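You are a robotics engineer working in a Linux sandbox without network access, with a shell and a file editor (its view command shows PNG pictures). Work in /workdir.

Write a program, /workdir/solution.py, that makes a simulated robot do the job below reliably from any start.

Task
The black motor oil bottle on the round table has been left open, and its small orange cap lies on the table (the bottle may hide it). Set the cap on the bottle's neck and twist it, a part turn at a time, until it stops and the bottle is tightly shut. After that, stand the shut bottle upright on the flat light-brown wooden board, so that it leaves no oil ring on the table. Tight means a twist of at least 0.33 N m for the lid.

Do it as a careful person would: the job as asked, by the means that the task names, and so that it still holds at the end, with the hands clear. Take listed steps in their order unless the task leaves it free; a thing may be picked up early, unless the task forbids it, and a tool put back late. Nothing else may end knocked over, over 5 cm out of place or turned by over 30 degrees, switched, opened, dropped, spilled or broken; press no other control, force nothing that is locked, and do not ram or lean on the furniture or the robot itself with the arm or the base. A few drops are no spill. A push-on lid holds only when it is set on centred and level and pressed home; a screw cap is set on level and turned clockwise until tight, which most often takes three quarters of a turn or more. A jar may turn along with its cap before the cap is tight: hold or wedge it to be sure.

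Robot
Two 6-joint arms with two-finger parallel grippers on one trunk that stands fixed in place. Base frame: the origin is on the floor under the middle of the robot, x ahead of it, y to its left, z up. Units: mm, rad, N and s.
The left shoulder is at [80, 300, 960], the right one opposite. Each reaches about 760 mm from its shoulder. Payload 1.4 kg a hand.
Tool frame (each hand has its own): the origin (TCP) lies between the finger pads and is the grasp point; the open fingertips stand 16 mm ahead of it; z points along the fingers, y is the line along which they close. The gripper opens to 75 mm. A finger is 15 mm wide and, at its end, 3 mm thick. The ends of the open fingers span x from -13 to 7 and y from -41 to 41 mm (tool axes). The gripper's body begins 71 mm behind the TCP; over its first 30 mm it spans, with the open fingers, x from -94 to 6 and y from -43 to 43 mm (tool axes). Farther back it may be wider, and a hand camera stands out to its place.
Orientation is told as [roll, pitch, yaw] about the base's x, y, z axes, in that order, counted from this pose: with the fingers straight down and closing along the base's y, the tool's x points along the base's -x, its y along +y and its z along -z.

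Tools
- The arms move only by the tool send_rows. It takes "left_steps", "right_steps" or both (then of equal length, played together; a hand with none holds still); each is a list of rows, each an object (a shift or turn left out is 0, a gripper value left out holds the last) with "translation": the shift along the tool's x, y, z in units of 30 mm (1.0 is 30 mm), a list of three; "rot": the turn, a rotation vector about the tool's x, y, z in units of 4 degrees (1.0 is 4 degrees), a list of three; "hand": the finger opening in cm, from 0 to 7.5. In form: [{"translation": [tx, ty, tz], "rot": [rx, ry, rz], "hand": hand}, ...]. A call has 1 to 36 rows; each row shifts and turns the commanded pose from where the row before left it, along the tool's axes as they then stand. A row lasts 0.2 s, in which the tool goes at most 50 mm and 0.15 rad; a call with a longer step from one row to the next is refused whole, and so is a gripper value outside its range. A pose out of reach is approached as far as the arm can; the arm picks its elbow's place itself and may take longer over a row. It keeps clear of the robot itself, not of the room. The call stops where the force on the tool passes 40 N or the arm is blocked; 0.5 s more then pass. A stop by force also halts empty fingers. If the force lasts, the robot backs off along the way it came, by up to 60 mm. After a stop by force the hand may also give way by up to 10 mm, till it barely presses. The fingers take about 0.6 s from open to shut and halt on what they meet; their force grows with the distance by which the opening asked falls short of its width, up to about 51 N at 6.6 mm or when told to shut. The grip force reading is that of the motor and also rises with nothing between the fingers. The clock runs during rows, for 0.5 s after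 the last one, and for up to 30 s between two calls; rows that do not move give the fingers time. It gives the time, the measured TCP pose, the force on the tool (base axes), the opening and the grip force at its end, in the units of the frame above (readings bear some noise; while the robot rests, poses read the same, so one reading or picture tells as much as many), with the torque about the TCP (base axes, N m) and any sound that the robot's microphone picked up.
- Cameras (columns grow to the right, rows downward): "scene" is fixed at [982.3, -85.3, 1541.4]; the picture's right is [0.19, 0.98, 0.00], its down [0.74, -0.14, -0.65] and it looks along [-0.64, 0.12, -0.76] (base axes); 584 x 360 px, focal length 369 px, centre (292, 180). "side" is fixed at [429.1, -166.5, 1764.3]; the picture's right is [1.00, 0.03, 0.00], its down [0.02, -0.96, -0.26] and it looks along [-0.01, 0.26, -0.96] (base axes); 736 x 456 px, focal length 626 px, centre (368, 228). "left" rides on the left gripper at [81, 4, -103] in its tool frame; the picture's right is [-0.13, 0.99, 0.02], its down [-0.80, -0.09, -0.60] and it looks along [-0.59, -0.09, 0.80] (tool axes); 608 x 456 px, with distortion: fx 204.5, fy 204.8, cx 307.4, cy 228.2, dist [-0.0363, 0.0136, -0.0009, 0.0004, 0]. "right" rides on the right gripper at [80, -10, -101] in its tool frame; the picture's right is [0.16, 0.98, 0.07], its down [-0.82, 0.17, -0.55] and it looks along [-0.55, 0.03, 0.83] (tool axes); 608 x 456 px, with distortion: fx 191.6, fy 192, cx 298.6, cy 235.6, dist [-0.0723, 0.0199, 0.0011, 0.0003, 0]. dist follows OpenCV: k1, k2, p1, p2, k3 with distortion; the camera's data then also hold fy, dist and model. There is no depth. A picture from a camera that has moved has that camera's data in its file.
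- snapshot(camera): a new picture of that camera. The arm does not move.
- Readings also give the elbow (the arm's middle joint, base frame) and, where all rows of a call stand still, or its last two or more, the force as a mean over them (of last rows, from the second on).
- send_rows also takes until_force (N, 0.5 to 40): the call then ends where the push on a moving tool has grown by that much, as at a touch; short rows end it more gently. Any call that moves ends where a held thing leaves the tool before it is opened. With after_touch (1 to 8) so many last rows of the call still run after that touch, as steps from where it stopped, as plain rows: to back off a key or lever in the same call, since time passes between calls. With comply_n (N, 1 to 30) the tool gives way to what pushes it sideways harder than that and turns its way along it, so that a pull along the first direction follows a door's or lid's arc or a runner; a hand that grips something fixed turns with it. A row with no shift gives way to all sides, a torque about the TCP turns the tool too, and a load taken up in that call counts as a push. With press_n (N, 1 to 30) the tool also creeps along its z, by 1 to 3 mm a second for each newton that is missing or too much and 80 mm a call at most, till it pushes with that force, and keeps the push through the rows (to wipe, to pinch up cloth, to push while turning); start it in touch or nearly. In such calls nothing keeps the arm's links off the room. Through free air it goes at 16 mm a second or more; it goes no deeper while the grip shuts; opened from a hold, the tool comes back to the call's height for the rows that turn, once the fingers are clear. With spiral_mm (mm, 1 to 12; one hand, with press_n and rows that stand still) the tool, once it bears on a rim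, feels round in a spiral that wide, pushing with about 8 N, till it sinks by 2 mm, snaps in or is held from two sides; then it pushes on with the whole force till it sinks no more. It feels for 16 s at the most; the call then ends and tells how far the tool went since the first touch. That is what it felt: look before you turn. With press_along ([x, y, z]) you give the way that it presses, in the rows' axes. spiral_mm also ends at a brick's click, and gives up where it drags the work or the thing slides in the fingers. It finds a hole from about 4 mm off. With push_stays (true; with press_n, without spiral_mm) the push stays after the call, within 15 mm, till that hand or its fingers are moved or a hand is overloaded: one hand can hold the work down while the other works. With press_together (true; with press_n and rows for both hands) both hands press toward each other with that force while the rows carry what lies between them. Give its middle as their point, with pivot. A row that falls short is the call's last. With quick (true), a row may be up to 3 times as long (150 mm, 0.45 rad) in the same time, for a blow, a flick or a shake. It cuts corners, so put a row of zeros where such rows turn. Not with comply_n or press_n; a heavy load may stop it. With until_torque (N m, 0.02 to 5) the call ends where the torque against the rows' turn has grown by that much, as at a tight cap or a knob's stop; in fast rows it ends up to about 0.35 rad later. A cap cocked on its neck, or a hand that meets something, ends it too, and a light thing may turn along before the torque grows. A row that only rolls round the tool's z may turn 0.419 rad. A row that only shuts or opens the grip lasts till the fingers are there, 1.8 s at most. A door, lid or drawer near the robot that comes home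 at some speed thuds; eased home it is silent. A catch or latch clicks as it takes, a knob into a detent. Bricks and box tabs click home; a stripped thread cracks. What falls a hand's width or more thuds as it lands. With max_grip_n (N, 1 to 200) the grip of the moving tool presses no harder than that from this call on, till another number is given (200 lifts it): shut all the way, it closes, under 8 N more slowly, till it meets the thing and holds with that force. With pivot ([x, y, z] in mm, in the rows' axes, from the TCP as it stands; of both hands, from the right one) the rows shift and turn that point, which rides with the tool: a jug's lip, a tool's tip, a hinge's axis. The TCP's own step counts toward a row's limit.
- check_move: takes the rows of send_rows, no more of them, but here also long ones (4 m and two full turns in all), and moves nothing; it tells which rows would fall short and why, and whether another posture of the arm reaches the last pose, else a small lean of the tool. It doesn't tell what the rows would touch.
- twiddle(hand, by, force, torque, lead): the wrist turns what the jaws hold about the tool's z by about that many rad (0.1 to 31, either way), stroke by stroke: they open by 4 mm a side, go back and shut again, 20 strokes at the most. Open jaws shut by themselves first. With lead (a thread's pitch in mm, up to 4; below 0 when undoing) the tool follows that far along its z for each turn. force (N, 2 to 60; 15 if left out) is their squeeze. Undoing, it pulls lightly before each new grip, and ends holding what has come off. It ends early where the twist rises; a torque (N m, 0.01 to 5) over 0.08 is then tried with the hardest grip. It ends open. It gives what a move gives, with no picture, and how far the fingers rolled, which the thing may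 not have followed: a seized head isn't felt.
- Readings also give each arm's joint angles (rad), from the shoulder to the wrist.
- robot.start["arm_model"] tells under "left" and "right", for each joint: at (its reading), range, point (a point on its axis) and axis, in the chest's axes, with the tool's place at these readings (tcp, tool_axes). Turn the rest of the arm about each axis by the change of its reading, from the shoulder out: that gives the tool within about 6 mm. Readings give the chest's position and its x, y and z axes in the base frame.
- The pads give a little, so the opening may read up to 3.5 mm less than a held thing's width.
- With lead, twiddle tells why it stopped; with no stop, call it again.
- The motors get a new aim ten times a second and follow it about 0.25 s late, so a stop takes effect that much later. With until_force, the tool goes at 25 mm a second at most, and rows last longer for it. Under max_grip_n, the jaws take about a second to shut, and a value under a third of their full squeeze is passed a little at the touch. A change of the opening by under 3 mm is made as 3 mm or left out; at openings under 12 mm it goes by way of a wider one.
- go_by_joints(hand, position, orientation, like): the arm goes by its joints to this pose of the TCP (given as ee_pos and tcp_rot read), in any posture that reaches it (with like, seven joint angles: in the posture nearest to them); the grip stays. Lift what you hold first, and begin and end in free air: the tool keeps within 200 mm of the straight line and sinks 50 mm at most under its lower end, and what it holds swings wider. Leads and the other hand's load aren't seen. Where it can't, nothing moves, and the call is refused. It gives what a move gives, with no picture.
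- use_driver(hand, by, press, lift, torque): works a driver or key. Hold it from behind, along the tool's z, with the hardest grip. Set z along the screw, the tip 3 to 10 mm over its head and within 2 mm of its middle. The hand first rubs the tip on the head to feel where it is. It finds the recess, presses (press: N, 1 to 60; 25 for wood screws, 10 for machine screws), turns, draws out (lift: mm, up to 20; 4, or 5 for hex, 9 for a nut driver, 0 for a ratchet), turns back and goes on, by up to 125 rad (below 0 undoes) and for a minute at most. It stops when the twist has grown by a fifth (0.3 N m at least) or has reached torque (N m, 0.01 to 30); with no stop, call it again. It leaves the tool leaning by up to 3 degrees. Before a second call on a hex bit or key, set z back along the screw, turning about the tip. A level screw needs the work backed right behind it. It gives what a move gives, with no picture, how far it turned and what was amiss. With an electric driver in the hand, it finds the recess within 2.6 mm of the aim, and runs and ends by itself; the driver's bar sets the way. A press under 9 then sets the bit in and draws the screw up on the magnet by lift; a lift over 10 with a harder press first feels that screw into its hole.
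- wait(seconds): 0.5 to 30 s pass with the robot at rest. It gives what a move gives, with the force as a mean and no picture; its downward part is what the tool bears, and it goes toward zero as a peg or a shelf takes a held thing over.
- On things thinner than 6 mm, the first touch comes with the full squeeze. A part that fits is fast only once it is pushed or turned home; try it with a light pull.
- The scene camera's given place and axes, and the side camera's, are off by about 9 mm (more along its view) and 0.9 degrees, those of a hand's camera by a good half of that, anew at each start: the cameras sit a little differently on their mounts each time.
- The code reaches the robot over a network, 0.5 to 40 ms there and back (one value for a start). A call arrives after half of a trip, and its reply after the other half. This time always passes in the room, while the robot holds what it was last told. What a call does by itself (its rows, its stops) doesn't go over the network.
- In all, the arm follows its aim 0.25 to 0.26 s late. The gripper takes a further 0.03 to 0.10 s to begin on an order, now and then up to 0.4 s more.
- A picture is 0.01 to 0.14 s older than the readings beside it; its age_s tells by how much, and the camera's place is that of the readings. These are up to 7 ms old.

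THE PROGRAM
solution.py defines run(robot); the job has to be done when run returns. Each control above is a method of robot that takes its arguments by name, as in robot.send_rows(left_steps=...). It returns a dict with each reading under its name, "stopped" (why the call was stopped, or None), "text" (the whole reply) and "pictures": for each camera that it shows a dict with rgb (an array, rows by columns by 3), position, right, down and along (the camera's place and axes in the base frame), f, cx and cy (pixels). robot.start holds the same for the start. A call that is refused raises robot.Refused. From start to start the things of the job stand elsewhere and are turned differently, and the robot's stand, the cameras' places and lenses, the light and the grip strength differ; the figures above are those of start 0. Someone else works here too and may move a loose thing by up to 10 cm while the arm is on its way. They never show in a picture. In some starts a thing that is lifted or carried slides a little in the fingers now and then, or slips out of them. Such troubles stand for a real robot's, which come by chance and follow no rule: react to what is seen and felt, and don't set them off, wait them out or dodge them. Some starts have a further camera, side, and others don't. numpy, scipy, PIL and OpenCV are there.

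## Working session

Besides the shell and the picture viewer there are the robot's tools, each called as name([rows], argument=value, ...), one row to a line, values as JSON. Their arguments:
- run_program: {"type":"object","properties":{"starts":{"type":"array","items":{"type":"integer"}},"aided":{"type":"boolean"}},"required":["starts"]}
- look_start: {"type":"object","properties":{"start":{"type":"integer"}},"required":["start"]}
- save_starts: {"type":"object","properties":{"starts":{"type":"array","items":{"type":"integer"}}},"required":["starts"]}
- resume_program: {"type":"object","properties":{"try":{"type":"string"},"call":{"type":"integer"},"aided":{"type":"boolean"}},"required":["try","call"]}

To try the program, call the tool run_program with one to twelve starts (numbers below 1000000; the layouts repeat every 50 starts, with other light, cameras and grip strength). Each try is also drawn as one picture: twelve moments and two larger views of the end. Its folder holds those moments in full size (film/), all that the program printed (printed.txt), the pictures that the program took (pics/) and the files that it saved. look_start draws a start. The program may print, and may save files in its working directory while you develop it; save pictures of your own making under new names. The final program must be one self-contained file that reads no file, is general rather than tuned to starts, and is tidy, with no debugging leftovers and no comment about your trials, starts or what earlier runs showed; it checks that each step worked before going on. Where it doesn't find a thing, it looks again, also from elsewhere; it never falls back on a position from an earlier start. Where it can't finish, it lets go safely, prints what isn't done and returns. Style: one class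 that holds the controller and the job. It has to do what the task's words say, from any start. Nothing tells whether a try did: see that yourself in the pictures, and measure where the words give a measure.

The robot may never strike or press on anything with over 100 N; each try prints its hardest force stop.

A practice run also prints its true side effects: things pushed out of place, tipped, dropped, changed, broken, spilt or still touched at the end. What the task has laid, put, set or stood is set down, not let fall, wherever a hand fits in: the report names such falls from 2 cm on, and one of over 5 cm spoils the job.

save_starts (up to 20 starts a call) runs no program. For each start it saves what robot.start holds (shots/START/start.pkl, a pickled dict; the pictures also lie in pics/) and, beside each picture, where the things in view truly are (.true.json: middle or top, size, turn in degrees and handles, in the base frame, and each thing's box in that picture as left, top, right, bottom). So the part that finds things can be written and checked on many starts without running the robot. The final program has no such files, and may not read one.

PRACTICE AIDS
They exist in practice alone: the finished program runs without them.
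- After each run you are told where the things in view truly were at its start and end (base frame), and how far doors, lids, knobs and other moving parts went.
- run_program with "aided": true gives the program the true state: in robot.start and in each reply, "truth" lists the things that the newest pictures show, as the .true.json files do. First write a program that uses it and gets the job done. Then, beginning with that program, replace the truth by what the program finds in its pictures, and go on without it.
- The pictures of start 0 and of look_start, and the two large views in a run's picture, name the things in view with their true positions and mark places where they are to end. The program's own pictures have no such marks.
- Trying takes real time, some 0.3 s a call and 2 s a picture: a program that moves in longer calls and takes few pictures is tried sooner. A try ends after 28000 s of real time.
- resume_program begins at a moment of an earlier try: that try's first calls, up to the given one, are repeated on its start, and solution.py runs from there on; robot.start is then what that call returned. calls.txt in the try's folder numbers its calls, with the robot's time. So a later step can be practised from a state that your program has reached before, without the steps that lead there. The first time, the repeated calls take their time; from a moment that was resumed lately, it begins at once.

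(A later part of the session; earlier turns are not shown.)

```bash
cd /workdir; wc -l src/*.py; cat src/a_geom.py src/b_shapes.py
```

```text
  190 src/a_geom.py
  234 src/b_shapes.py
  248 src/c_see.py
  133 src/d_move.py
  352 src/e_job.py
 1157 total
import contextlib
import itertools

import cv2
import numpy as np
from scipy import ndimage
from scipy.interpolate import BPoly
from scipy.linalg import block_diag
from scipy.spatial import ConvexHull
from scipy.spatial.transform import Rotation

UP = np.array([0.0, 0.0, 1.0])
FINGERS_DOWN = np.diag([-1.0, 1.0, -1.0, 1.0])
DEG = np.pi / 180


def frame(shift=(0, 0, 0), turn=(0, 0, 0)):
    """The 4x4 pose with this origin and rotation vector."""
    pose = np.eye(4)
    pose[:3, :3] = cv2.Rodrigues(np.array(turn, float))[0]
    pose[:3, 3] = shift
    return pose


def rotvec(pose):
    return Rotation.from_matrix(pose[:3, :3]).as_rotvec()


def apply(pose, points):
    return np.asarray(points) @ pose[:3, :3].T + pose[:3, 3]


def level(angle):
    """The horizontal unit vector at this angle from the base's x."""
    return np.array([np.cos(angle), np.sin(angle), 0.0])


def wrap(angle, period=2 * np.pi):
    return (angle + period / 2) % period - period / 2


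def tool_pose(point, heading, tilt):
    """Fingers closing horizontally, and tilted up from straight down toward the heading."""
    return frame(point, heading * UP) @ frame(turn=(0, -tilt, 0)) @ FINGERS_DOWN


def heading_of(direction):
    return np.arctan2(direction[1], direction[0])


def apart(one, other):
    """How far apart two poses are, in mm; a degree counts as 4 mm."""
    change = np.linalg.inv(one) @ other
    return max(np.linalg.norm(change[:3, 3]), 4 * np.linalg.norm(rotvec(change)) / DEG)


def eased(steps):
    """Shares of a way, up to 1, that start and end gently and never grow by more than 1 / steps."""
    share = np.linspace(0, 1, int(1.5 * steps) + 4)[1:]
    return share * share * (3 - 2 * share)


def lines(corners, step):
    """Poses, at most a step apart, on the straight ways from each corner to the next."""
    return [frame((end - start)[:3, 3] * share) @ start @ frame(turn=rotvec(np.linalg.inv(start) @ end) * share)
            for start, end in zip(corners, corners[1:]) for share in eased(apart(start, end) / step)]


def arm_model(model, chest):
    """The six moving joints of an arm, with the lengths that its inverse kinematics need."""
    moving = [0, 1, 3, 4, 5, 6]
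    at, limits, axis = (np.array(model[key], float)[moving] for key in ("at", "range", "axis"))
    point = np.array(model["point"])[moving] + chest
    axis /= np.linalg.norm(axis, axis=1, keepdims=True)
    tool = frame(np.array(model["tcp"]) + chest, rotvec(np.array(model["tool_axes"]).T))
    wrist = point[4] + axis[4] * ((point[5] - point[4]) @ axis[4])
    fore = point[3] - point[2]
    return dict(at=at, limits=limits, axis=axis, point=point, tool=tool,
                wrist=apply(np.linalg.inv(tool), wrist),
                lengths=[np.linalg.norm(v) for v in (point[2] - point[1], fore, wrist - point[3])],
                crank=at[1] + at[2] - np.arctan2(np.hypot(*fore[:2]), fore[2]),
                signs=np.sign([axis[0, 2], axis[4] @ tool[:3, 0], axis[5] @ tool[:3, 2]]))


def forward(arm, angles):
    """The tool's pose at these joint angles, and the Jacobian of its shift and turn."""
    pose, points, axes = np.eye(4), [], []
    for point, axis, change in zip(arm["point"], arm["axis"], angles - arm["at"]):
        points.append(apply(pose, point))
        axes.append(pose[:3, :3] @ axis)
        joint = frame(turn=axis * change)
        joint[:3, 3] = point - joint[:3, :3] @ point
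        pose = pose @ joint
    pose = pose @ arm["tool"]
    return pose, np.vstack([np.cross(axes, pose[:3, 3] - points).T, np.transpose(axes)])


def inverse(arm, pose, margin=0.0):
    """Elbow-up joint angles for a tool pose, or None if it is not that far inside the arm's range."""
    upper, fore, hand = arm["lengths"]
    base, shoulder = arm["point"][:2]
    wrist = apply(pose, arm["wrist"])
    swing = np.arctan2(wrist[1] - base[1], wrist[0] - base[0])
    out, across, fingers = level(swing), level(swing + np.pi / 2), pose[:3, 2]
    pitch = np.pi - np.arctan2(fingers @ out, -fingers[2])
    reach = (wrist - base) @ out - np.hypot(*(shoulder - base)[:2]) - hand * np.sin(pitch)
    rise = wrist[2] - shoulder[2] - hand * np.cos(pitch)
    cosine = (reach ** 2 + rise ** 2 - upper ** 2 - fore ** 2) / (2 * upper * fore)
    if abs(cosine) > np.cos(0.1 + 2.5 * margin):
        return None
    bend = np.arccos(cosine)
    lift = np.arctan2(reach, rise) - np.arctan2(fore * np.sin(bend), upper + fore * cosine)
    elbow = bend + arm["crank"]
    hinge = out * np.cos(pitch) - UP * np.sin(pitch)
    roll = np.arctan2(-pose[:3, 1] @ hinge, pose[:3, 0] @ hinge)
    swing, side, roll = arm["signs"] * [swing, -np.arcsin(np.clip(fingers @ across, -1, 1)), roll]
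    angles = np.array([swing, lift, elbow, pitch - lift - elbow, np.pi / 2 + side, roll])
    inside = (angles > arm["limits"][:, 0] + margin) & (angles < arm["limits"][:, 1] - margin)
    return angles if inside.all() else None


def section(length, width, radius, z, pieces=6):
    """The corners of a horizontal rectangle with rounded corners."""
    arc = np.linspace(0, np.pi / 2, pieces + 1)
    corner = np.c_[length / 2 + radius * (np.cos(arc) - 1), width / 2 + radius * (np.sin(arc) - 1), arc * 0 + z]
    return np.vstack([corner * (sx, sy, 1) for sx in (1, -1) for sy in (1, -1)])


def circle(radius, z, pieces=8):
    return section(2 * radius, 2 * radius, radius, z, pieces)


def solid(*corners, spacing=4.0, cuts=()):
    """A convex solid: its face planes, and points along its edges with the two faces that meet there.

    Edges at the heights in cuts are left out: there the real thing goes on.
    """
    hull = ConvexHull(np.unique(np.vstack(corners).round(6), axis=0))
    planes, face_of = np.unique(hull.equations.round(4), axis=0, return_inverse=True)
    points, spans, faces = [], [], []
    for one, (triangle, others) in enumerate(zip(hull.simplices, hull.neighbors)):
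        for k, other in enumerate(others):
            if one < other and hull.equations[one, :3] @ hull.equations[other, :3] < 0.9999:
                a, b = hull.points[np.delete(triangle, k)]
                if a[2] == b[2] and a[2] in cuts:
                    continue
                count = max(1, round(np.linalg.norm(b - a) / spacing))
                points += [a + (b - a) * (i + 0.5) / count for i in range(count)]
                spans += [(b - a) / count] * count
                faces += [face_of.ravel()[[one, other]]] * count
    return dict(planes=planes, points=np.array(points), spans=np.array(spans), faces=np.array(faces))


def rim(body, eye):
    """Points of a solid's outline as seen from eye, each with its stretch of edge, running one way round."""
    facing = (body["planes"] @ np.append(eye, 1) > 0)[body["faces"]]
    on = facing[:, 0] != facing[:, 1]
    points, spans = body["points"][on], body["spans"][on]
    outward = body["planes"][body["faces"][on], :3].sum(axis=1)
    return points, spans * np.sign(np.sum(np.cross(spans, points - eye) * outward, axis=1))[:, None]


def hides(body, eye, points, grow=0.0):
    """Which points the solid, grown by so much, hides from eye."""
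    normals, offsets = body["planes"][:, :3], body["planes"][:, 3] - grow
    slope = (points - eye) @ normals.T
    crossing = -(normals @ eye + offsets) / np.where(slope == 0, 1e-9, slope)
    enter = np.where(slope < 0, crossing, 0).max(axis=1, initial=0)
    return enter < np.where(slope >= 0, crossing, 1).min(axis=1, initial=1)


def gap(body, points):
    """How far each point lies outside the solid (too little near its corners)."""
    return (points @ body["planes"][:, :3].T + body["planes"][:, 3]).max(axis=1)


def project(lens, points):
    """Pixels of points given in the camera's axes; those outside the lens's field land far off the picture."""
    (fx, fy, cx, cy), (k1, k2, p1, p2, k3) = lens
    depth = np.maximum(points[..., 2], 1.0)
    x, y = points[..., 0] / depth, points[..., 1] / depth
    r2 = np.minimum(x * x + y * y, 5.0)
    gain = 1 + r2 * (k1 + r2 * (k2 + r2 * k3))
    return np.stack([fx * (x * gain + 2 * p1 * x * y + p2 * (r2 + 2 * x * x)) + cx - 0.5,
                     fy * (y * gain + 2 * p2 * x * y + p1 * (r2 + 2 * y * y)) + cy - 0.5], axis=-1)


def sample(image, pixels):
    """The image's values at a two-dimensional array of pixels."""
    return cv2.remap(image, pixels.astype(np.float32), None, cv2.INTER_LINEAR, borderMode=cv2.BORDER_REPLICATE)


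def ramp(value, zero, one):
    return np.clip((value - zero) / (one - zero), 0, 1)


def likeness(rgb, colour):
    """How well each pixel fits a named colour, from 0 to 1."""
    red, green, blue = np.moveaxis(rgb, -1, 0)
    warmth, redness = (red - blue) / (red + blue + 20), (red - green) / (red + green + 20)
    if colour == "black":
        return ramp(np.maximum(np.maximum(red, green), blue), 110, 60)
    if colour == "grey":
        return ramp(green, 150, 110) * ramp(np.maximum(np.abs(warmth), 1.5 * np.abs(redness)), 0.38, 0.24)
    if colour == "glossy":
        return ramp(warmth, -0.12, -0.02) * ramp(red, 30, 60)
    if colour == "tan":
        return ramp(warmth, 0.03, 0.1) * ramp(redness, 0.24, 0.17) * ramp(green, 200, 160)
    return ramp(warmth, 0.2, 0.35) * ramp(redness, 0.1, 0.18) * ramp(redness, 0.6, 0.45)


def edge_maps(rgb, colour):
    """For each outward direction, how near each pixel is to an outline of something of that colour."""
    smooth = cv2.GaussianBlur(rgb, (0, 0), 1.0)
    dx, dy = (cv2.Sobel(smooth, -1, *order, scale=1 / 8) for order in ((1, 0), (0, 1)))
    xx, xy, yy = (np.einsum("ijk,ijk->ij", a, b) for a, b in ((dx, dx), (dx, dy), (dy, dy)))
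    fits, maps = likeness(smooth, colour), []
    for angle in np.arange(DIRECTIONS) * 2 * np.pi / DIRECTIONS:
        c, s = np.float32(level(angle)[:2])
        across = np.abs(c * c * xx + 2 * c * s * xy + s * s * yy)
        strength = ramp(np.sqrt(across) - 1.5 * np.sqrt(np.abs(xx + yy - across)), 1.0, 4.5)
        inside = np.roll(fits, (round(3 * s), round(3 * c)), axis=(0, 1))
        edge = (63 * strength * inside).astype(np.uint8)
        maps.append(sum(cv2.dilate(edge, np.ones((size, size))) for size in (1, 3, 7, 13)))
    return np.array(maps)


def moved(points, twists):
    """The points after each of several small motions (shift, then rotation vector)."""
    return points + twists[:, None, :3] + np.cross(twists[:, None, 3:], points)


def in_picture(view, points):
    """The pixels of points given in the camera's axes, and which of them lie in the picture."""
    pixels, size = project(view["lens"], points), np.array(view["rgb"].shape[1::-1])
    inside = np.clip(pixels, 4, size - 5)
    return inside, (inside == pixels).all(axis=-1) & (points[..., 2] > 10)


def support(view, colour, points, ends):
    """For stretches of outline in the camera's axes: their lengths, and how much the picture speaks for each."""
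    if colour not in view["maps"]:
        view["maps"][colour] = edge_maps(view["rgb"], colour)
    pixels, shown = in_picture(view, points)
    dx, dy = np.moveaxis(project(view["lens"], ends) - pixels, -1, 0)
    column, row = np.moveaxis(pixels.round().astype(int), -1, 0)
    direction = np.round(np.arctan2(-dx, dy) * DIRECTIONS / (2 * np.pi)).astype(int) % DIRECTIONS
    length = np.minimum(np.hypot(dx, dy), 6)
    return length, length * shown * (view["maps"][colour][direction, row, column] / 252 - 0.4)


def best_twist(view, seen, pieces, doubt):
    """The likely small motion that best lays the thing's outline on the picture, by shrinking random search."""
    root, best, random = np.linalg.cholesky(doubt), np.zeros((1, 6)), np.random.default_rng(0)
    for scale, count, keep in ((1.4, 1500, 80), (0.6, 1000, 50), (0.35, 600, 25), (0.2, 400, 10), (0.08, 200, 1)):
        tries = np.vstack([best, random.normal(random.choice(best, count), scale)])
        total, good = sum(np.sum(support(view, colour, *(apply(seen, moved(p[::1 + len(p) // 30], tries @ root.T))
                                                                   for p in (points, points + spans))), axis=2)
                          for points, spans, colour in pieces)
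        best = tries[np.argsort(0.003 * np.sum(tries ** 2, axis=1) - good / (total + 1))[:keep]]
    return root @ best[0]


def edges(view, seen, pieces, reach):
    """For outline points in plain view: their normal motion per twist, the way to the nearest edge, their length."""
    found = [np.zeros((0, 8))]
    for points, spans, colour in pieces:
        pixels, shown = in_picture(view, apply(seen, points))
        if not shown.any():
            continue
        points, spans, pixels = points[shown], spans[shown], pixels[shown]
        along = project(view["lens"], apply(seen, points + spans)) - pixels
        length = np.linalg.norm(along, axis=1) + 1e-6
        along /= length[:, None]
        normal, steps = along[:, ::-1] * (1, -1), np.arange(-reach - 2.5, reach + 1.6, 0.5)
        profile = np.mean([sample(view["rgb"], (pixels + k * along)[:, None] + normal[:, None] * steps[:, None])
                           for k in (-1, 0, 1)], axis=0)
        rise = profile[:, 6:] - profile[:, 2:-4]
        rise = rise @ np.array([0.6, 0.8, 0.3]) if colour == "black" else np.linalg.norm(rise, axis=2)
        before, middle, after, steps = rise[:, :-2], rise[:, 1:-1], rise[:, 2:], steps[5:-3]
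        merit = np.minimum(middle, 60) * likeness(profile[:, 1:-7], colour) * (middle > before) * (middle >= after)
        pick = np.arange(len(points)), np.argmax(merit * np.exp(-(steps / reach) ** 2), axis=1)
        miss = steps[pick[1]] + 0.25 * ((before - after) / np.minimum(before + after - 2 * middle, -1e-6))[pick]
        motion = (project(view["lens"], apply(seen, moved(points, np.eye(6) * 1e-4))) - pixels) / 1e-4
        found.append(np.c_[np.sum(motion * normal, axis=2).T, np.where(merit[pick] > 7, miss, 1e3), length])
    found = np.vstack(found)
    return found[:, :6], found[:, 6], np.minimum(found[:, 7], 6)


def slope(pose_of, state):
    """How a pose shifts and turns, in its own axes, with each entry of the state."""
    back = np.linalg.inv(pose_of(state))
    change = np.array([back @ pose_of(state + step) for step in np.eye(len(state)) * 1e-5])
    return (change[:, [0, 1, 2, 2, 0, 1], [3, 3, 3, 1, 2, 0]] / 1e-5).T


def spread(*sigmas):
    """The covariance of three shifts (mm) and three turns (degrees)."""
    return np.diag(np.square(np.multiply(sigmas, [1, 1, 1, DEG, DEG, DEG])))


def bottle_section(scale, z):
    return section(101.9 * scale, 59.1 * scale, 14.5 * scale, z, 4)


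def block(length, width, height):
    return solid(section(length, width, 0, 0), section(length, width, 0, height), spacing=6)


def finger(side, opening, levels, cuts=()):
    """The part of a finger between levels of (z, least x, thickness)."""
    return solid([(x, side * (opening / 2 + y), z) for z, low, thick in levels for x in (low, 5.5) for y in (0, thick)],
                 spacing=2, cuts=cuts)


def hand_parts(opening, with_camera):
    """The fingers, palm, wrist and camera of a hand, in its tool frame."""
    half = opening / 2 + 25
    boxes = [((-94, 6), (-half, half), (-55, -78)), ((-94, 6), (-43, 43), (-78, -100)), ((-80, -8), (-36, 36), (-100, -215))]
    boxes += [((70, 100), (-18, 18), (-98, -125))] * with_camera
    return ([finger(side, opening, [(15, -6, 2.5), (4, -16, 4), (-55, -58, 25)]) for side in (1, -1)]
            + [solid(list(itertools.product(*box)), spacing=100) for box in boxes])


def arm_balls(arm, angles, opening):
    """Balls (x, y, z, radius) that roughly fill a hand and its forearm."""
    fingers = [(-1, 1, 9, 7), (-10, 2, -15, 12)] + [(x, 12, -66, 16) for x in (-7, -31, -56, -81)]
    balls = np.array([(x, side * (opening / 2 + y), z, radius) for x, y, z, radius in fingers for side in (1, -1)]
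                     + [(x, y, -85, 19) for x in (-12, -44, -76) for y in (-27, 27)]
                     + [(-44, 0, z, 36) for z in (-125, -155, -185)] + [(40, 0, -115, 12), (86, 0, -110, 21)])
    balls[:, :3] = apply(forward(arm, angles)[0], balls[:, :3])
    out, (upper, fore, _) = level(angles[0] * arm["signs"][0]), arm["lengths"]
    lift, slant = angles[1], angles[1] + angles[2] - arm["crank"]
    elbow = arm["point"][1] + upper * (out * np.sin(lift) + UP * np.cos(lift))
    forearm = elbow + np.outer(np.linspace(0, fore, 7), out * np.sin(slant) + UP * np.cos(slant))
    return np.vstack([balls, np.c_[forearm, np.full(7, 38)]])


def foot_balls(bottle):
    """Balls that fill the foot of a bottle at this pose."""
    return np.c_[apply(bottle, [(-22, 0, 10), (0, 0, 10), (22, 0, 10)]), np.full(3, 32)]


def between(balls, others):
    """The least gap between two sets of balls."""
    return np.min(np.linalg.norm(balls[:, None, :3] - others[:, :3], axis=2) - balls[:, 3:] - others[:, 3])


def behind(balls, eye, points):
    """Which points one of the balls hides from eye."""
    rays, middles = points - eye, balls[:, :3] - eye
    along = np.clip(rays @ middles.T / np.sum(rays ** 2, axis=1, keepdims=True), 0, 1)
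    return np.any(np.linalg.norm(along[..., None] * rays[:, None] - middles, axis=2) < balls[:, 3], axis=1)


def off(balls, name, pose):
    """The least gap between the balls and a thing at this pose."""
    points = apply(np.linalg.inv(pose), balls[:, :3])
    return min(np.min(gap(part, points) - balls[:, 3]) for part, _ in SHAPES[name])


DIRECTIONS = 16
BOTTLE_HEIGHT, CAP_HEIGHT, CAP_RADIUS, TABLE_RADIUS = 223.0, 21.7, 18.1, 394.0
BOARD_LENGTH, BOARD_WIDTH, BOARD_HEIGHT = 220.0, 120.0, 25.0
SHAPES = {
    "table": [(solid(circle(TABLE_RADIUS, 0, 24), circle(TABLE_RADIUS, -17.5, 24), spacing=12), "orange")],
    "bottle": [(solid(*map(bottle_section, (0.926, 1, 1, 0.314), (0, 4.6, 145.5, 195)), spacing=5), "black"),
               (solid(bottle_section(0.287, 202), bottle_section(0.287, BOTTLE_HEIGHT), spacing=2, cuts=[202]), "black"),
               (solid(circle(17.9, 199.5), circle(17.9, 200.7), spacing=2), "orange")],
    "cap": [(solid(circle(CAP_RADIUS, 0), circle(CAP_RADIUS, 20), spacing=2, cuts=[20]), "orange"),
            (solid(circle(17.2, CAP_HEIGHT - 0.1), circle(17.2, CAP_HEIGHT), spacing=2), "glossy")],
    "board": [(block(BOARD_LENGTH, BOARD_WIDTH, BOARD_HEIGHT), "tan")],
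    "fingers": [(finger(side, 75, levels, cuts=(-10, -42)), "grey") for side in (1, -1) for levels in
                ([(14.3, -5.6, 2.5), (4, -15.7, 4.4), (-10, -25.4, 6.9)], [(-10, -25.4, 6.3), (-42, -46.3, 19.7)])],
}
TRUST = {"table": 10, "bottle": 150, "cap": 100, "board": 40, "fingers": 60}
SEARCH = {"table": (10, 1, 5), "bottle": (8, 12, 5), "cap": (3, 1, 3), "board": (8, 18, 3)}
SURE = {"table": 0.5, "bottle": 0.6, "cap": 0.7, "board": 0.6}
FOUND = {"table": spread(20, 20, 12, 0.05, 0.05, 0.05), "bottle": spread(12, 12, 0.3, 0.1, 0.1, 10),
         "cap": spread(4, 4, 0.3, 0.1, 0.1, 0.1), "board": spread(8, 8, 0.3, 0.1, 0.1, 5)}
SLID = {"bottle": spread(5, 3, 4, 1, 3, 1), "cap": spread(4, 0.5, 5, 1, 10, 0.1)}
GROUND = np.moveaxis(np.mgrid[320:850:5, -300:480:5, 0:1], 0, -1)[:, :, 0]

STIFFNESS = np.array([80, 80, 80, 10, 10, 10]) * 1e3  # N mm / rad
FRICTION = np.array([5, 9, 7, 6, 6, 4]) * 1e-3  # rad by which each moving joint trails its aim
BACKLASH = np.array([2, 0, 0, 0, 0, 0]) * 1e-3  # rad by which it trails its reading
OPEN, CAP_OPENING = 75, 54
GRIPS = {"bottle": (62, 200), "cap": (35, 26)}  # the opening that it reads (mm), and the squeeze (N)
FLAT, STEEP = 80 * DEG, 65 * DEG  # tilts of a hand on the bottle; only the flat one leaves the neck free
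TIGHT = 0.33


Trouble = RuntimeError
TRUNK_FRONT, TRUNK_TOP, CLUTTER_HEIGHT = 170, 855, 170
FIRST_TURN, SEAT_TURN, LAST_TURN = -55 * DEG, -80 * DEG, -100 * DEG
LEAN = (0, -6 * DEG)
SEATED = -18
ARM_BERTH = 45
FIRM = 0.5
ATTEMPTS = 5
OTHER = {"left": "right", "right": "left"}
CAP_WAY_OUT = [(0, 0, 0), (-32, 0, 3), (-32, 0, 70)]


def lookout(hand, number):
    """Poses above everything on the table, from which a hand's camera overlooks it."""
    x, y, heading, tilt = {"left": [(330, 380, -25, 28), (440, 180, -20, 22), (520, 220, -60, 30), (470, 40, 0, 30)],
                           "right": [(350, -290, 25, 25), (420, -200, 40, 22), (500, -160, 80, 30), (380, -200, 20, 30)]}[hand][number]
    return tool_pose((x, y, 1025), heading * DEG, tilt * DEG)


def bottle_grip(bottle, tilt, away=0.0):
    """The tool's pose that holds the bottle's flat sides from its -x end, or has that share of its approach left."""
    return bottle @ tool_pose((-6 - 70 * away, 0, 130 + 50 * away), 0, tilt - 9 * DEG * away)


def cap_grip(cap, tilt):
    """The tool's pose that holds the cap from its -x side."""
    return cap @ tool_pose((-4, 0, 21), 0, tilt)


def on_neck(bottle, turn, height, shift=(0, 0), lean=(0, 0)):
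    """The cap's pose this high over the bottle's mouth, leaning about the bottle's x and y."""
    return bottle @ frame((*shift, BOTTLE_HEIGHT + height), (*lean, 0)) @ frame(turn=turn * UP)
```

```bash
cd /workdir; cat src/c_see.py src/d_move.py
```

```text
class Job:
    """Finds the things by their outlines, drives the soft arms, and caps and moves the bottle."""

    def __init__(self, robot):
        self.robot, self.now = robot, robot.start
        self.arms = {hand: arm_model(robot.start["arm_model"][hand], np.array(robot.start["chest position"]))
                     for hand in ("left", "right")}
        for hand, arm in self.arms.items():
            arm.update(aim=arm["at"], goal=arm["at"], sense=np.zeros(6), load=0.0)
        self.weight, self.cap_tilt, self.tight, self.stood = 5.0, 35 * DEG, False, []
        # One Kalman filter holds six numbers for each camera's error, each arm's joint offsets and each thing's pose.
        priors = {"scene": spread(7, 7, 12, 0.7, 0.7, 0.7), "side": spread(7, 7, 12, 0.7, 0.7, 0.7)}
        for hand in self.arms:
            priors[hand] = np.diag(np.square(np.array([0.7, 0.9, 0.9, 2.0, 1.5, 2.8]) * DEG))
            priors[hand + " mount"] = spread(4.5, 4.5, 4.5, 0.4, 0.4, 0.4)
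        priors.update({name: np.eye(6) for name in ("play", *SHAPES)})
        self.slots = {name: slice(6 * k, 6 * k + 6) for k, name in enumerate(priors)}
        self.state, self.doubt = np.zeros(6 * len(priors)), block_diag(*priors.values())
        self.anchors, self.fitted, self.bare = {}, {"camera": None}, np.zeros(GROUND.shape[:2])
        self.forget("fingers", spread(0.1, 0.1, 0.1, 0.01, 0.01, 0.01))

    # What is believed

    def angles(self, hand):
        """The joint readings, refined by the tool's finer position reading."""
        angles = np.delete(self.now[hand + "_joint angles"], 2)
        pose, jacobian = forward(self.arms[hand], angles)
        angles += np.linalg.pinv(jacobian[:3]) @ (self.now[hand + "_ee_pos"] - pose[:3, 3])
        return angles - BACKLASH * self.arms[hand]["sense"]

    def pose(self, name, state=None, view=None):
        """Where a tool or a thing truly is: now, or when the view was taken."""
        state = self.state if state is None else state
        if name == "floor":
            return np.eye(4)
        if name == "top":
            return frame(UP * self.pose("table", state)[2, 3])
        own = state[self.slots[name]]
        if name in self.arms:
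            tool = forward(self.arms[name], own + (view["angles"][name] if view else self.angles(name)))[0]
            return tool @ frame(*np.split(state[self.slots["play"]], 2)) if (view or self.fitted)["camera"] == name else tool
        parent, base = (view["camera"], np.eye(4)) if name == "fingers" else self.anchors[name]
        return self.pose(parent, state, view) @ base @ frame(own[:3], own[3:])

    def eye(self, view, state=None):
        """The true pose of the view's camera."""
        state = self.state if state is None else state
        name, play = view["camera"], state[self.slots["play"]]
        if name not in self.arms:
            return view["given"] @ frame(*np.split(state[self.slots[name]] + play / 4, 2))
        mount = frame(*np.split(state[self.slots[name + " mount"]], 2))
        return self.pose(name, state, view) @ view["given"] @ mount

    def forget(self, name, doubt):
        slot = self.slots[name]
        self.state[slot], self.doubt[slot], self.doubt[:, slot] = 0, 0, 0
        self.doubt[slot, slot] = doubt

    def suppose(self, name, parent, pose, doubt):
        """Believes from now on that the thing is about here, and goes with that parent."""
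        self.anchors[name] = parent, np.linalg.inv(self.pose(parent)) @ pose
        self.forget(name, doubt)

    def attach(self, name, parent, turn):
        """Lets the thing go with another parent, keeping what is known; its own axes are turned about its z."""
        def relative(state):
            return np.linalg.inv(self.pose(parent, state)) @ self.pose(name, state) @ frame(turn=turn * UP)

        change = np.eye(len(self.state))
        change[self.slots[name]] = slope(relative, self.state)
        self.anchors[name] = parent, relative(self.state)
        self.state[self.slots[name]], self.doubt = 0, change @ self.doubt @ change.T

    def parent(self, name):
        return self.anchors[name][0] if name in self.anchors else None

    def loosen(self, name, doubt):
        self.doubt[self.slots[name], self.slots[name]] += doubt

    @property
    def belief(self):
        return self.state.copy(), self.doubt.copy(), dict(self.anchors)

    @belief.setter
    def belief(self, kept):
        self.state, self.doubt, self.anchors = (part.copy() for part in kept)

    # Seeing

    def view(self, camera, picture=None):
        """A picture, newly taken unless given, with its camera's data and the arms' readings."""
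        picture = picture or self.robot.snapshot(camera=camera)["pictures"][camera]
        given = frame(picture["position"], rotvec(np.array([picture[key] for key in ("right", "down", "along")]).T))
        angles = {hand: self.angles(hand) for hand in self.arms}
        if camera in self.arms:
            given = np.linalg.inv(forward(self.arms[camera], angles[camera])[0]) @ given
        lens = (picture["f"], picture.get("fy", picture["f"]), picture["cx"], picture["cy"]), picture.get("dist", [0] * 5)
        return dict(camera=camera, rgb=np.float32(picture["rgb"]), lens=lens, given=given, angles=angles, maps={},
                    forearms=np.vstack([self.balls(hand)[-7:] for hand in self.arms]),
                    hands={hand: hand_parts(self.now[hand + "_gripper_width"], hand != camera) for hand in self.arms})

    def uncovered(self, view, name, points, dark=False):
        """Which points of a thing no hand or other thing covers; a dark outline is also lost in front of a hand."""
        covers = [(hand, part, 3, 2 if dark else 1) for hand, parts in view["hands"].items() for part in parts
                  if hand != view["camera"] or name != "fingers" and (name, self.parent(name)) != ("cap", hand)]
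        covers += [(other, part, 1, 1) for other in ("bottle", "cap", "board") if other != name and other in self.anchors
                   for part, _ in SHAPES[other]]
        eye = self.eye(view)[:3, 3]
        shown = ~behind(view["forearms"], eye, points)
        for owner, part, grow, beyond in covers:
            back = np.linalg.inv(self.pose(owner, view=view))
            shown &= ~hides(part, apply(back, eye), apply(back, eye + (points - eye) * beyond), grow)
        return shown

    def outline(self, view, name, state):
        """The thing's pose in the camera's axes, and the stretches of each part's outline that should show."""
        pose = self.pose(name, state, view)
        seen, pieces = np.linalg.inv(self.eye(view, state)) @ pose, []
        eye = np.linalg.inv(seen)[:3, 3]
        for part, colour in SHAPES[name]:
            points, spans = rim(part, eye)
            shown = self.uncovered(view, name, apply(pose, points), colour == "black")
            for other, other_colour in SHAPES[name]:
                if other is not part and other_colour in ("black", "grey"):
                    shown &= ~hides(other, eye, eye + (points - eye) * (3 if colour == other_colour else 1), 0.3)
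            pieces.append((points[shown], spans[shown], colour))
        return seen, pieces

    def fit(self, view, name, least=0.5):
        """Lays the thing's outline on the picture and learns from it. Gives the share that fits; None if hidden."""
        def seen(state):
            return np.linalg.inv(self.eye(view, state)) @ self.pose(name, state, view)

        if view is not self.fitted:
            self.forget("play", spread(0.8, 0.8, 0.8, 0.25, 0.25, 0.25))
            self.fitted = view
        change = slope(seen, self.state)
        doubt = change @ self.doubt @ change.T
        gain = self.doubt @ change.T @ np.linalg.inv(doubt)
        twist = best_twist(view, *self.outline(view, name, self.state), doubt)
        for reach in (5, 4, 3, 2, 2):
            motion, miss, length = edges(view, *self.outline(view, name, self.state + gain @ twist), reach)
            if length.sum() < 25:
                return None
            aim = miss + motion @ twist
            for _ in range(3):
                weight = length / (1 + ((aim - motion @ twist) / (0.45 * reach)) ** 2) ** 2 * (miss < 1e3)
                weight *= 1 / (1 + length.sum() / TRUST[name])
                known = motion.T @ (weight[:, None] * motion)
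                twist = np.linalg.solve(np.linalg.inv(doubt) + known, motion.T @ (weight * aim))
        surprise = twist @ np.linalg.solve(doubt, twist)
        share = length @ ramp(np.abs(aim - motion @ twist), 1.5, 0.5) / length.sum() - 0.01 * max(surprise - 15, 0)
        if share >= least:
            self.state = self.state + gain @ twist
            self.doubt = self.doubt - gain @ (doubt - np.linalg.inv(np.linalg.inv(doubt) + known)) @ gain.T
        return share

    def sightings(self, name, views, count=3):
        """The likeliest poses of a thing, from a grid over all the room it may have, voted on by all the views."""
        step, turns, slack = SEARCH[name]
        x, y = np.mgrid[340:1000 if name == "table" else 800:step, -300:480:step]
        places = np.c_[x.ravel(), y.ravel(), np.full(x.size, self.pose("top")[2, 3])]
        allowed = np.linalg.norm(places - self.pose("table")[:3, 3], axis=1) < TABLE_RADIUS
        votes = np.zeros((turns, *x.shape))
        for view in views:
            eye, scores = self.eye(view), np.zeros((turns, x.size))
            tiles = (np.floor(places[:, :2] / 90) @ (100, 1)) * np.where(allowed, 1, np.nan)
            for turn, tile in itertools.product(range(turns), np.unique(tiles[allowed])):
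                here = places[tiles == tile]
                seen = np.linalg.inv(eye) @ frame(here.mean(axis=0), UP * np.pi * turn / turns)
                shifts = ((here - here.mean(axis=0)) @ eye[:3, :3])[:, None]
                pieces = [(*rim(part, np.linalg.inv(seen)[:3, 3]), colour) for part, colour in SHAPES[name][:1 + (name == "cap")]]
                total, good = sum(np.sum(support(view, colour, *(apply(seen, p[::2]) + shifts for p in (points, points + spans))), axis=2)
                                  for points, spans, colour in pieces)
                scores[turn, tiles == tile] = good / (total + 1)
            scores = (scores * (self.uncovered(view, name, places + 10 * UP) if name == "cap" else 1)).reshape(votes.shape)
            votes += scores + ndimage.maximum_filter(scores, (1, slack, slack))
        votes[:, ~allowed.reshape(x.shape)] = -np.inf
        poses = []
        for _ in range(count):
            turn, i, j = np.unravel_index(votes.argmax(), votes.shape)
            poses.append(frame((x[i, j], y[i, j], places[0, 2]), UP * np.pi * turn / turns))
            alike = np.abs(wrap(np.arange(turns) - turn, turns)) < 3
            votes[alike[:, None, None] & (np.hypot(x - x[i, j], y - y[i, j]) < 30)] = -np.inf
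        return poses

    def find(self, name, views):
        """Looks for a thing where it was and anywhere else in these views, and tells whether they agree on it."""
        def weigh(shares):
            shares = np.array([share for share in shares if share is not None])
            results.append((np.sum(shares - 0.5), np.sum(shares > SURE[name]) >= 2, self.belief))
            self.dbg.append((round(results[-1][0], 2), np.round(shares, 2).tolist())) #DBG

        before, results = self.belief, []
        self.dbg = [] #DBG
        if name in self.anchors:
            self.loosen(name, FOUND[name])
            weigh(self.fit(view, name) for view in views)
            self.belief = before
        for pose in self.sightings(name, views):
            self.belief = before
            self.suppose(name, "floor" if name == "table" else "top", pose, FOUND[name])
            weigh(self.fit(view, name) for view in views)
        _, found, best = max(results, key=lambda result: result[0])
        self.belief = best if found else before
        return found

    def carve(self, view):
        """Notes the places where this view shows bare table."""
        ground = apply(self.pose("top"), GROUND)
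        pixels, shown = in_picture(view, apply(np.linalg.inv(self.eye(view)), ground))
        shown &= self.uncovered(view, "cap", ground.reshape(-1, 3)).reshape(shown.shape)
        self.bare += likeness(sample(view["rgb"], pixels), "orange") * shown

    def cameras(self):
        return [camera for camera in ("left", "right", "side", "scene") if camera in self.robot.start["pictures"]]

    def follow(self, view, name, doubt):
        """Fits a thing where it is believed to be or, if that is clearly better, within this doubt of there."""
        before = self.belief
        share, after = self.fit(view, name) or 0, self.belief
        if share < 0.8:
            self.belief = before
            self.loosen(name, doubt)
            shifted = self.fit(view, name) or 0
            if shifted > max(share + 0.18, 0.6):
                return shifted
            self.belief = after
        return share

    def check(self, camera, name):
        """Looks whether a free thing still stands where it did; where this camera doubts it, the others look too."""
        view, expected = self.view(camera), self.pose(name)
        if self.follow(view, name, spread(12, 12, 0.3, 0.1, 0.1, 0.1 if name == "cap" else 8)) < 0.58:
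            if not self.find(name, [view] + [self.view(other) for other in self.cameras() if other != camera]):
                raise Trouble(f"the {name} is no longer in sight")
        change = np.linalg.inv(expected) @ self.pose(name)
        turn = heading_of(change[:3, 0])
        real_turn = 0 if name == "cap" else wrap(turn, np.pi)
        self.attach(name, "top", real_turn - turn)
        if np.linalg.norm(change[:3, 3]) > 20 or abs(real_turn) > 8 * DEG:
            raise Trouble(f"the {name} has moved")
        for other in ("bottle", "board", "cap", "table"):
            if other != name and self.parent(other) in ("top", "floor"):
                self.fit(view, other, least=0.7)
        self.carve(view)

    # Moving

    def send(self, hand, rows, **options):
        """Plays the rows, and tells whether they ran to their end."""
        for first in range(0, len(rows), 36):
            self.now = self.robot.send_rows(**{hand + "_steps": rows[first:first + 36]}, **options)
            if self.now["stopped"] or "out of reach" in self.now["text"]:
                self.halted(hand)
                if "until_torque" in options and "torque" in str(self.now["stopped"]):
                    return False
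                raise Trouble(f"the {hand} arm stopped: {self.now['stopped'] or 'out of reach'}")
        return True

    def halted(self, hand):
        arm = self.arms[hand]
        arm.update(sense=np.zeros(6), load=0.0)
        arm["aim"] = arm["goal"] = self.angles(hand)

    def settle(self, hand):
        """Sends the arm to where it is read, so that after a stop the next rows count from a known pose."""
        self.halted(hand)
        with contextlib.suppress(self.robot.Refused):
            self.now = self.robot.go_by_joints(hand=hand, position=self.now[hand + "_ee_pos"],
                                               orientation=self.now[hand + "_tcp_rot"], like=self.now[hand + "_joint angles"])

    def drive(self, hand, path, load=None, **options):
        """Follows true joint angles, leading each joint by its friction and by its sag under the load (N)."""
        arm, rows = self.arms[hand], []
        loads = np.linspace(arm["load"], arm["load"] if load is None else load, len(path) + 1)[1:]
        for angles, arm["load"] in zip(path, loads):
            goal = angles - self.state[self.slots[hand]]
            arm["sense"] = np.clip(arm["sense"] + (goal - arm["goal"]) / 0.001, -1, 1)
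            aim = goal + FRICTION * arm["sense"] + forward(arm, angles)[1][2] * arm["load"] / STIFFNESS
            step = np.linalg.inv(forward(arm, arm["aim"])[0]) @ forward(arm, aim)[0]
            rows.append({"translation": (step[:3, 3] / 30).tolist(), "rot": (rotvec(step) / (4 * DEG)).tolist()})
            arm.update(goal=goal, aim=aim)
        return self.send(hand, rows, **options)

    def goal(self, hand):
        """Where the tool was last sent."""
        return forward(self.arms[hand], self.arms[hand]["goal"] + self.state[self.slots[hand]])[0]

    def reach(self, hand, pose, margin=0.05):
        """True joint angles for the pose, or None if they or their readings are too near the arm's limits."""
        arm = self.arms[hand]
        angles = inverse(arm, pose, margin)
        if angles is not None:
            low, high = (arm["limits"].T - angles + self.state[self.slots[hand]])
            if max(low.max(), -high.min()) < -margin:
                return angles
        return None

    def trace(self, hand, poses, **options):
        path = [self.reach(hand, pose, 0) for pose in poses]
        if any(angles is None for angles in path):
            raise Trouble(f"the way is out of the {hand} arm's reach")
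        return self.drive(hand, path, **options)

    def glide(self, hand, *corners, step=25, **options):
        """Goes in straight lines, by at most so many mm a row."""
        self.trace(hand, lines([self.goal(hand), *corners], step), **options)

    def grip(self, hand, opening, squeeze=200):
        self.send(hand, [{"hand": opening / 10}, {}], max_grip_n=squeeze)

    def balls(self, hand, angles=None, opening=None):
        angles = self.angles(hand) + self.state[self.slots[hand]] if angles is None else angles
        return arm_balls(self.arms[hand], angles, opening or self.now[hand + "_gripper_width"])

    def clutter(self):
        """For each place on the table, its distance from unknown things: patches that no view showed bare."""
        ground = apply(self.pose("top"), GROUND).reshape(-1, 3)
        covered = np.linalg.norm(ground - self.pose("table")[:3, 3], axis=1) < TABLE_RADIUS - 30
        for name, pose in self.stood:
            covered &= gap(SHAPES[name][0][0], apply(np.linalg.inv(pose), ground)) > 20
        covered = ndimage.binary_opening(covered.reshape(self.bare.shape) & (self.bare < 0.7) & self.bare.any(), np.ones((7, 7)))
        return np.minimum(ndimage.distance_transform_edt(~covered) * 5, 200) if covered.any() else covered + 200.0

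    def room(self, *names):
        """A function that gives the gaps from some balls to the trunk, the clutter, and these things or arms."""
        things = {name: self.pose(name) for name in names if name in self.anchors}
        arms = [self.balls(name) for name in names if name in self.arms]
        clutter, top = self.clutter(), self.pose("top")[2, 3]

        def gaps(balls):
            beside = ndimage.map_coordinates(clutter, ((balls[:, :2] - GROUND[0, 0, :2]) / 5).T, order=1, cval=200)
            trunk = np.maximum(balls[:, 0] - TRUNK_FRONT, balls[:, 2] - TRUNK_TOP)
            return np.array([*np.min([trunk, np.maximum(beside, balls[:, 2] - top - CLUTTER_HEIGHT)] - balls[:, 3], axis=1),
                             *(off(balls, *thing) for thing in things.items()),
                             *(between(balls, arm) - ARM_BERTH for arm in arms)])
        return gaps

    def travel(self, hand, pose):
        """Goes to the pose by its joints, on the least bent of many curves that keeps clear of everything."""
        room = self.room("table", "board", "bottle", *(other for other in self.arms if other != hand))
        arm, offsets, random = self.arms[hand], self.state[self.slots[hand]], np.random.default_rng(0)
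        start, end = arm["goal"] + offsets, self.reach(hand, pose, 0)
        if end is None:
            raise Trouble(f"a place is out of the {hand} arm's reach")
        tightest = np.minimum(room(self.balls(hand, start)), room(self.balls(hand, end))) - 3
        for bend in np.linspace(0, 1, 400):
            knots = np.linspace(start, end, 4)
            knots[1:3] = np.clip(random.normal(knots[1:3], 0.8 * bend), *(arm["limits"].T + offsets))
            curve = BPoly(knots[:, None], [0, 1])
            tools = [forward(arm, angles)[0] for angles in curve(np.linspace(0, 1, 13))]
            path = curve(eased(max(map(apart, tools, tools[1:])) * 12 / 26))
            if all(all(room(self.balls(hand, angles)) > np.minimum(tightest, 35 - 22 * bend)) for angles in path):
                return self.drive(hand, path)
        raise Trouble(f"the {hand} arm finds no clear way")

    def overlook(self, hand, number):
        """Goes to a lookout, unless the other arm is too near to it."""
        pose = lookout(hand, number)
        if number == 0 or min(self.room(OTHER[hand])(self.balls(hand, self.reach(hand, pose, 0)))) > 25:
            self.travel(hand, pose)

    def move_in(self, hand, pose, *way_out):
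        """Goes the last stretch to a grip, and notes the way by which the hand is to leave it."""
        self.arms[hand]["way out"] = [np.linalg.inv(pose) @ stop for stop in way_out]
        self.glide(hand, pose, step=8)

    def move_out(self, hand):
        poses = lines([self.goal(hand) @ stop for stop in (np.eye(4), *self.arms[hand].pop("way out", []))], 10)
        self.trace(hand, itertools.takewhile(lambda pose: self.reach(hand, pose, 0) is not None, poses), load=0)

    def clasp(self, hand, name):
        self.grip(hand, 0, GRIPS[name][1])
        if not self.feels(hand, name):
            raise Trouble(f"the {name} is not between the fingers")

    def feels(self, hand, name):
        return abs(self.now[hand + "_gripper_width"] - GRIPS[name][0]) < 4
```

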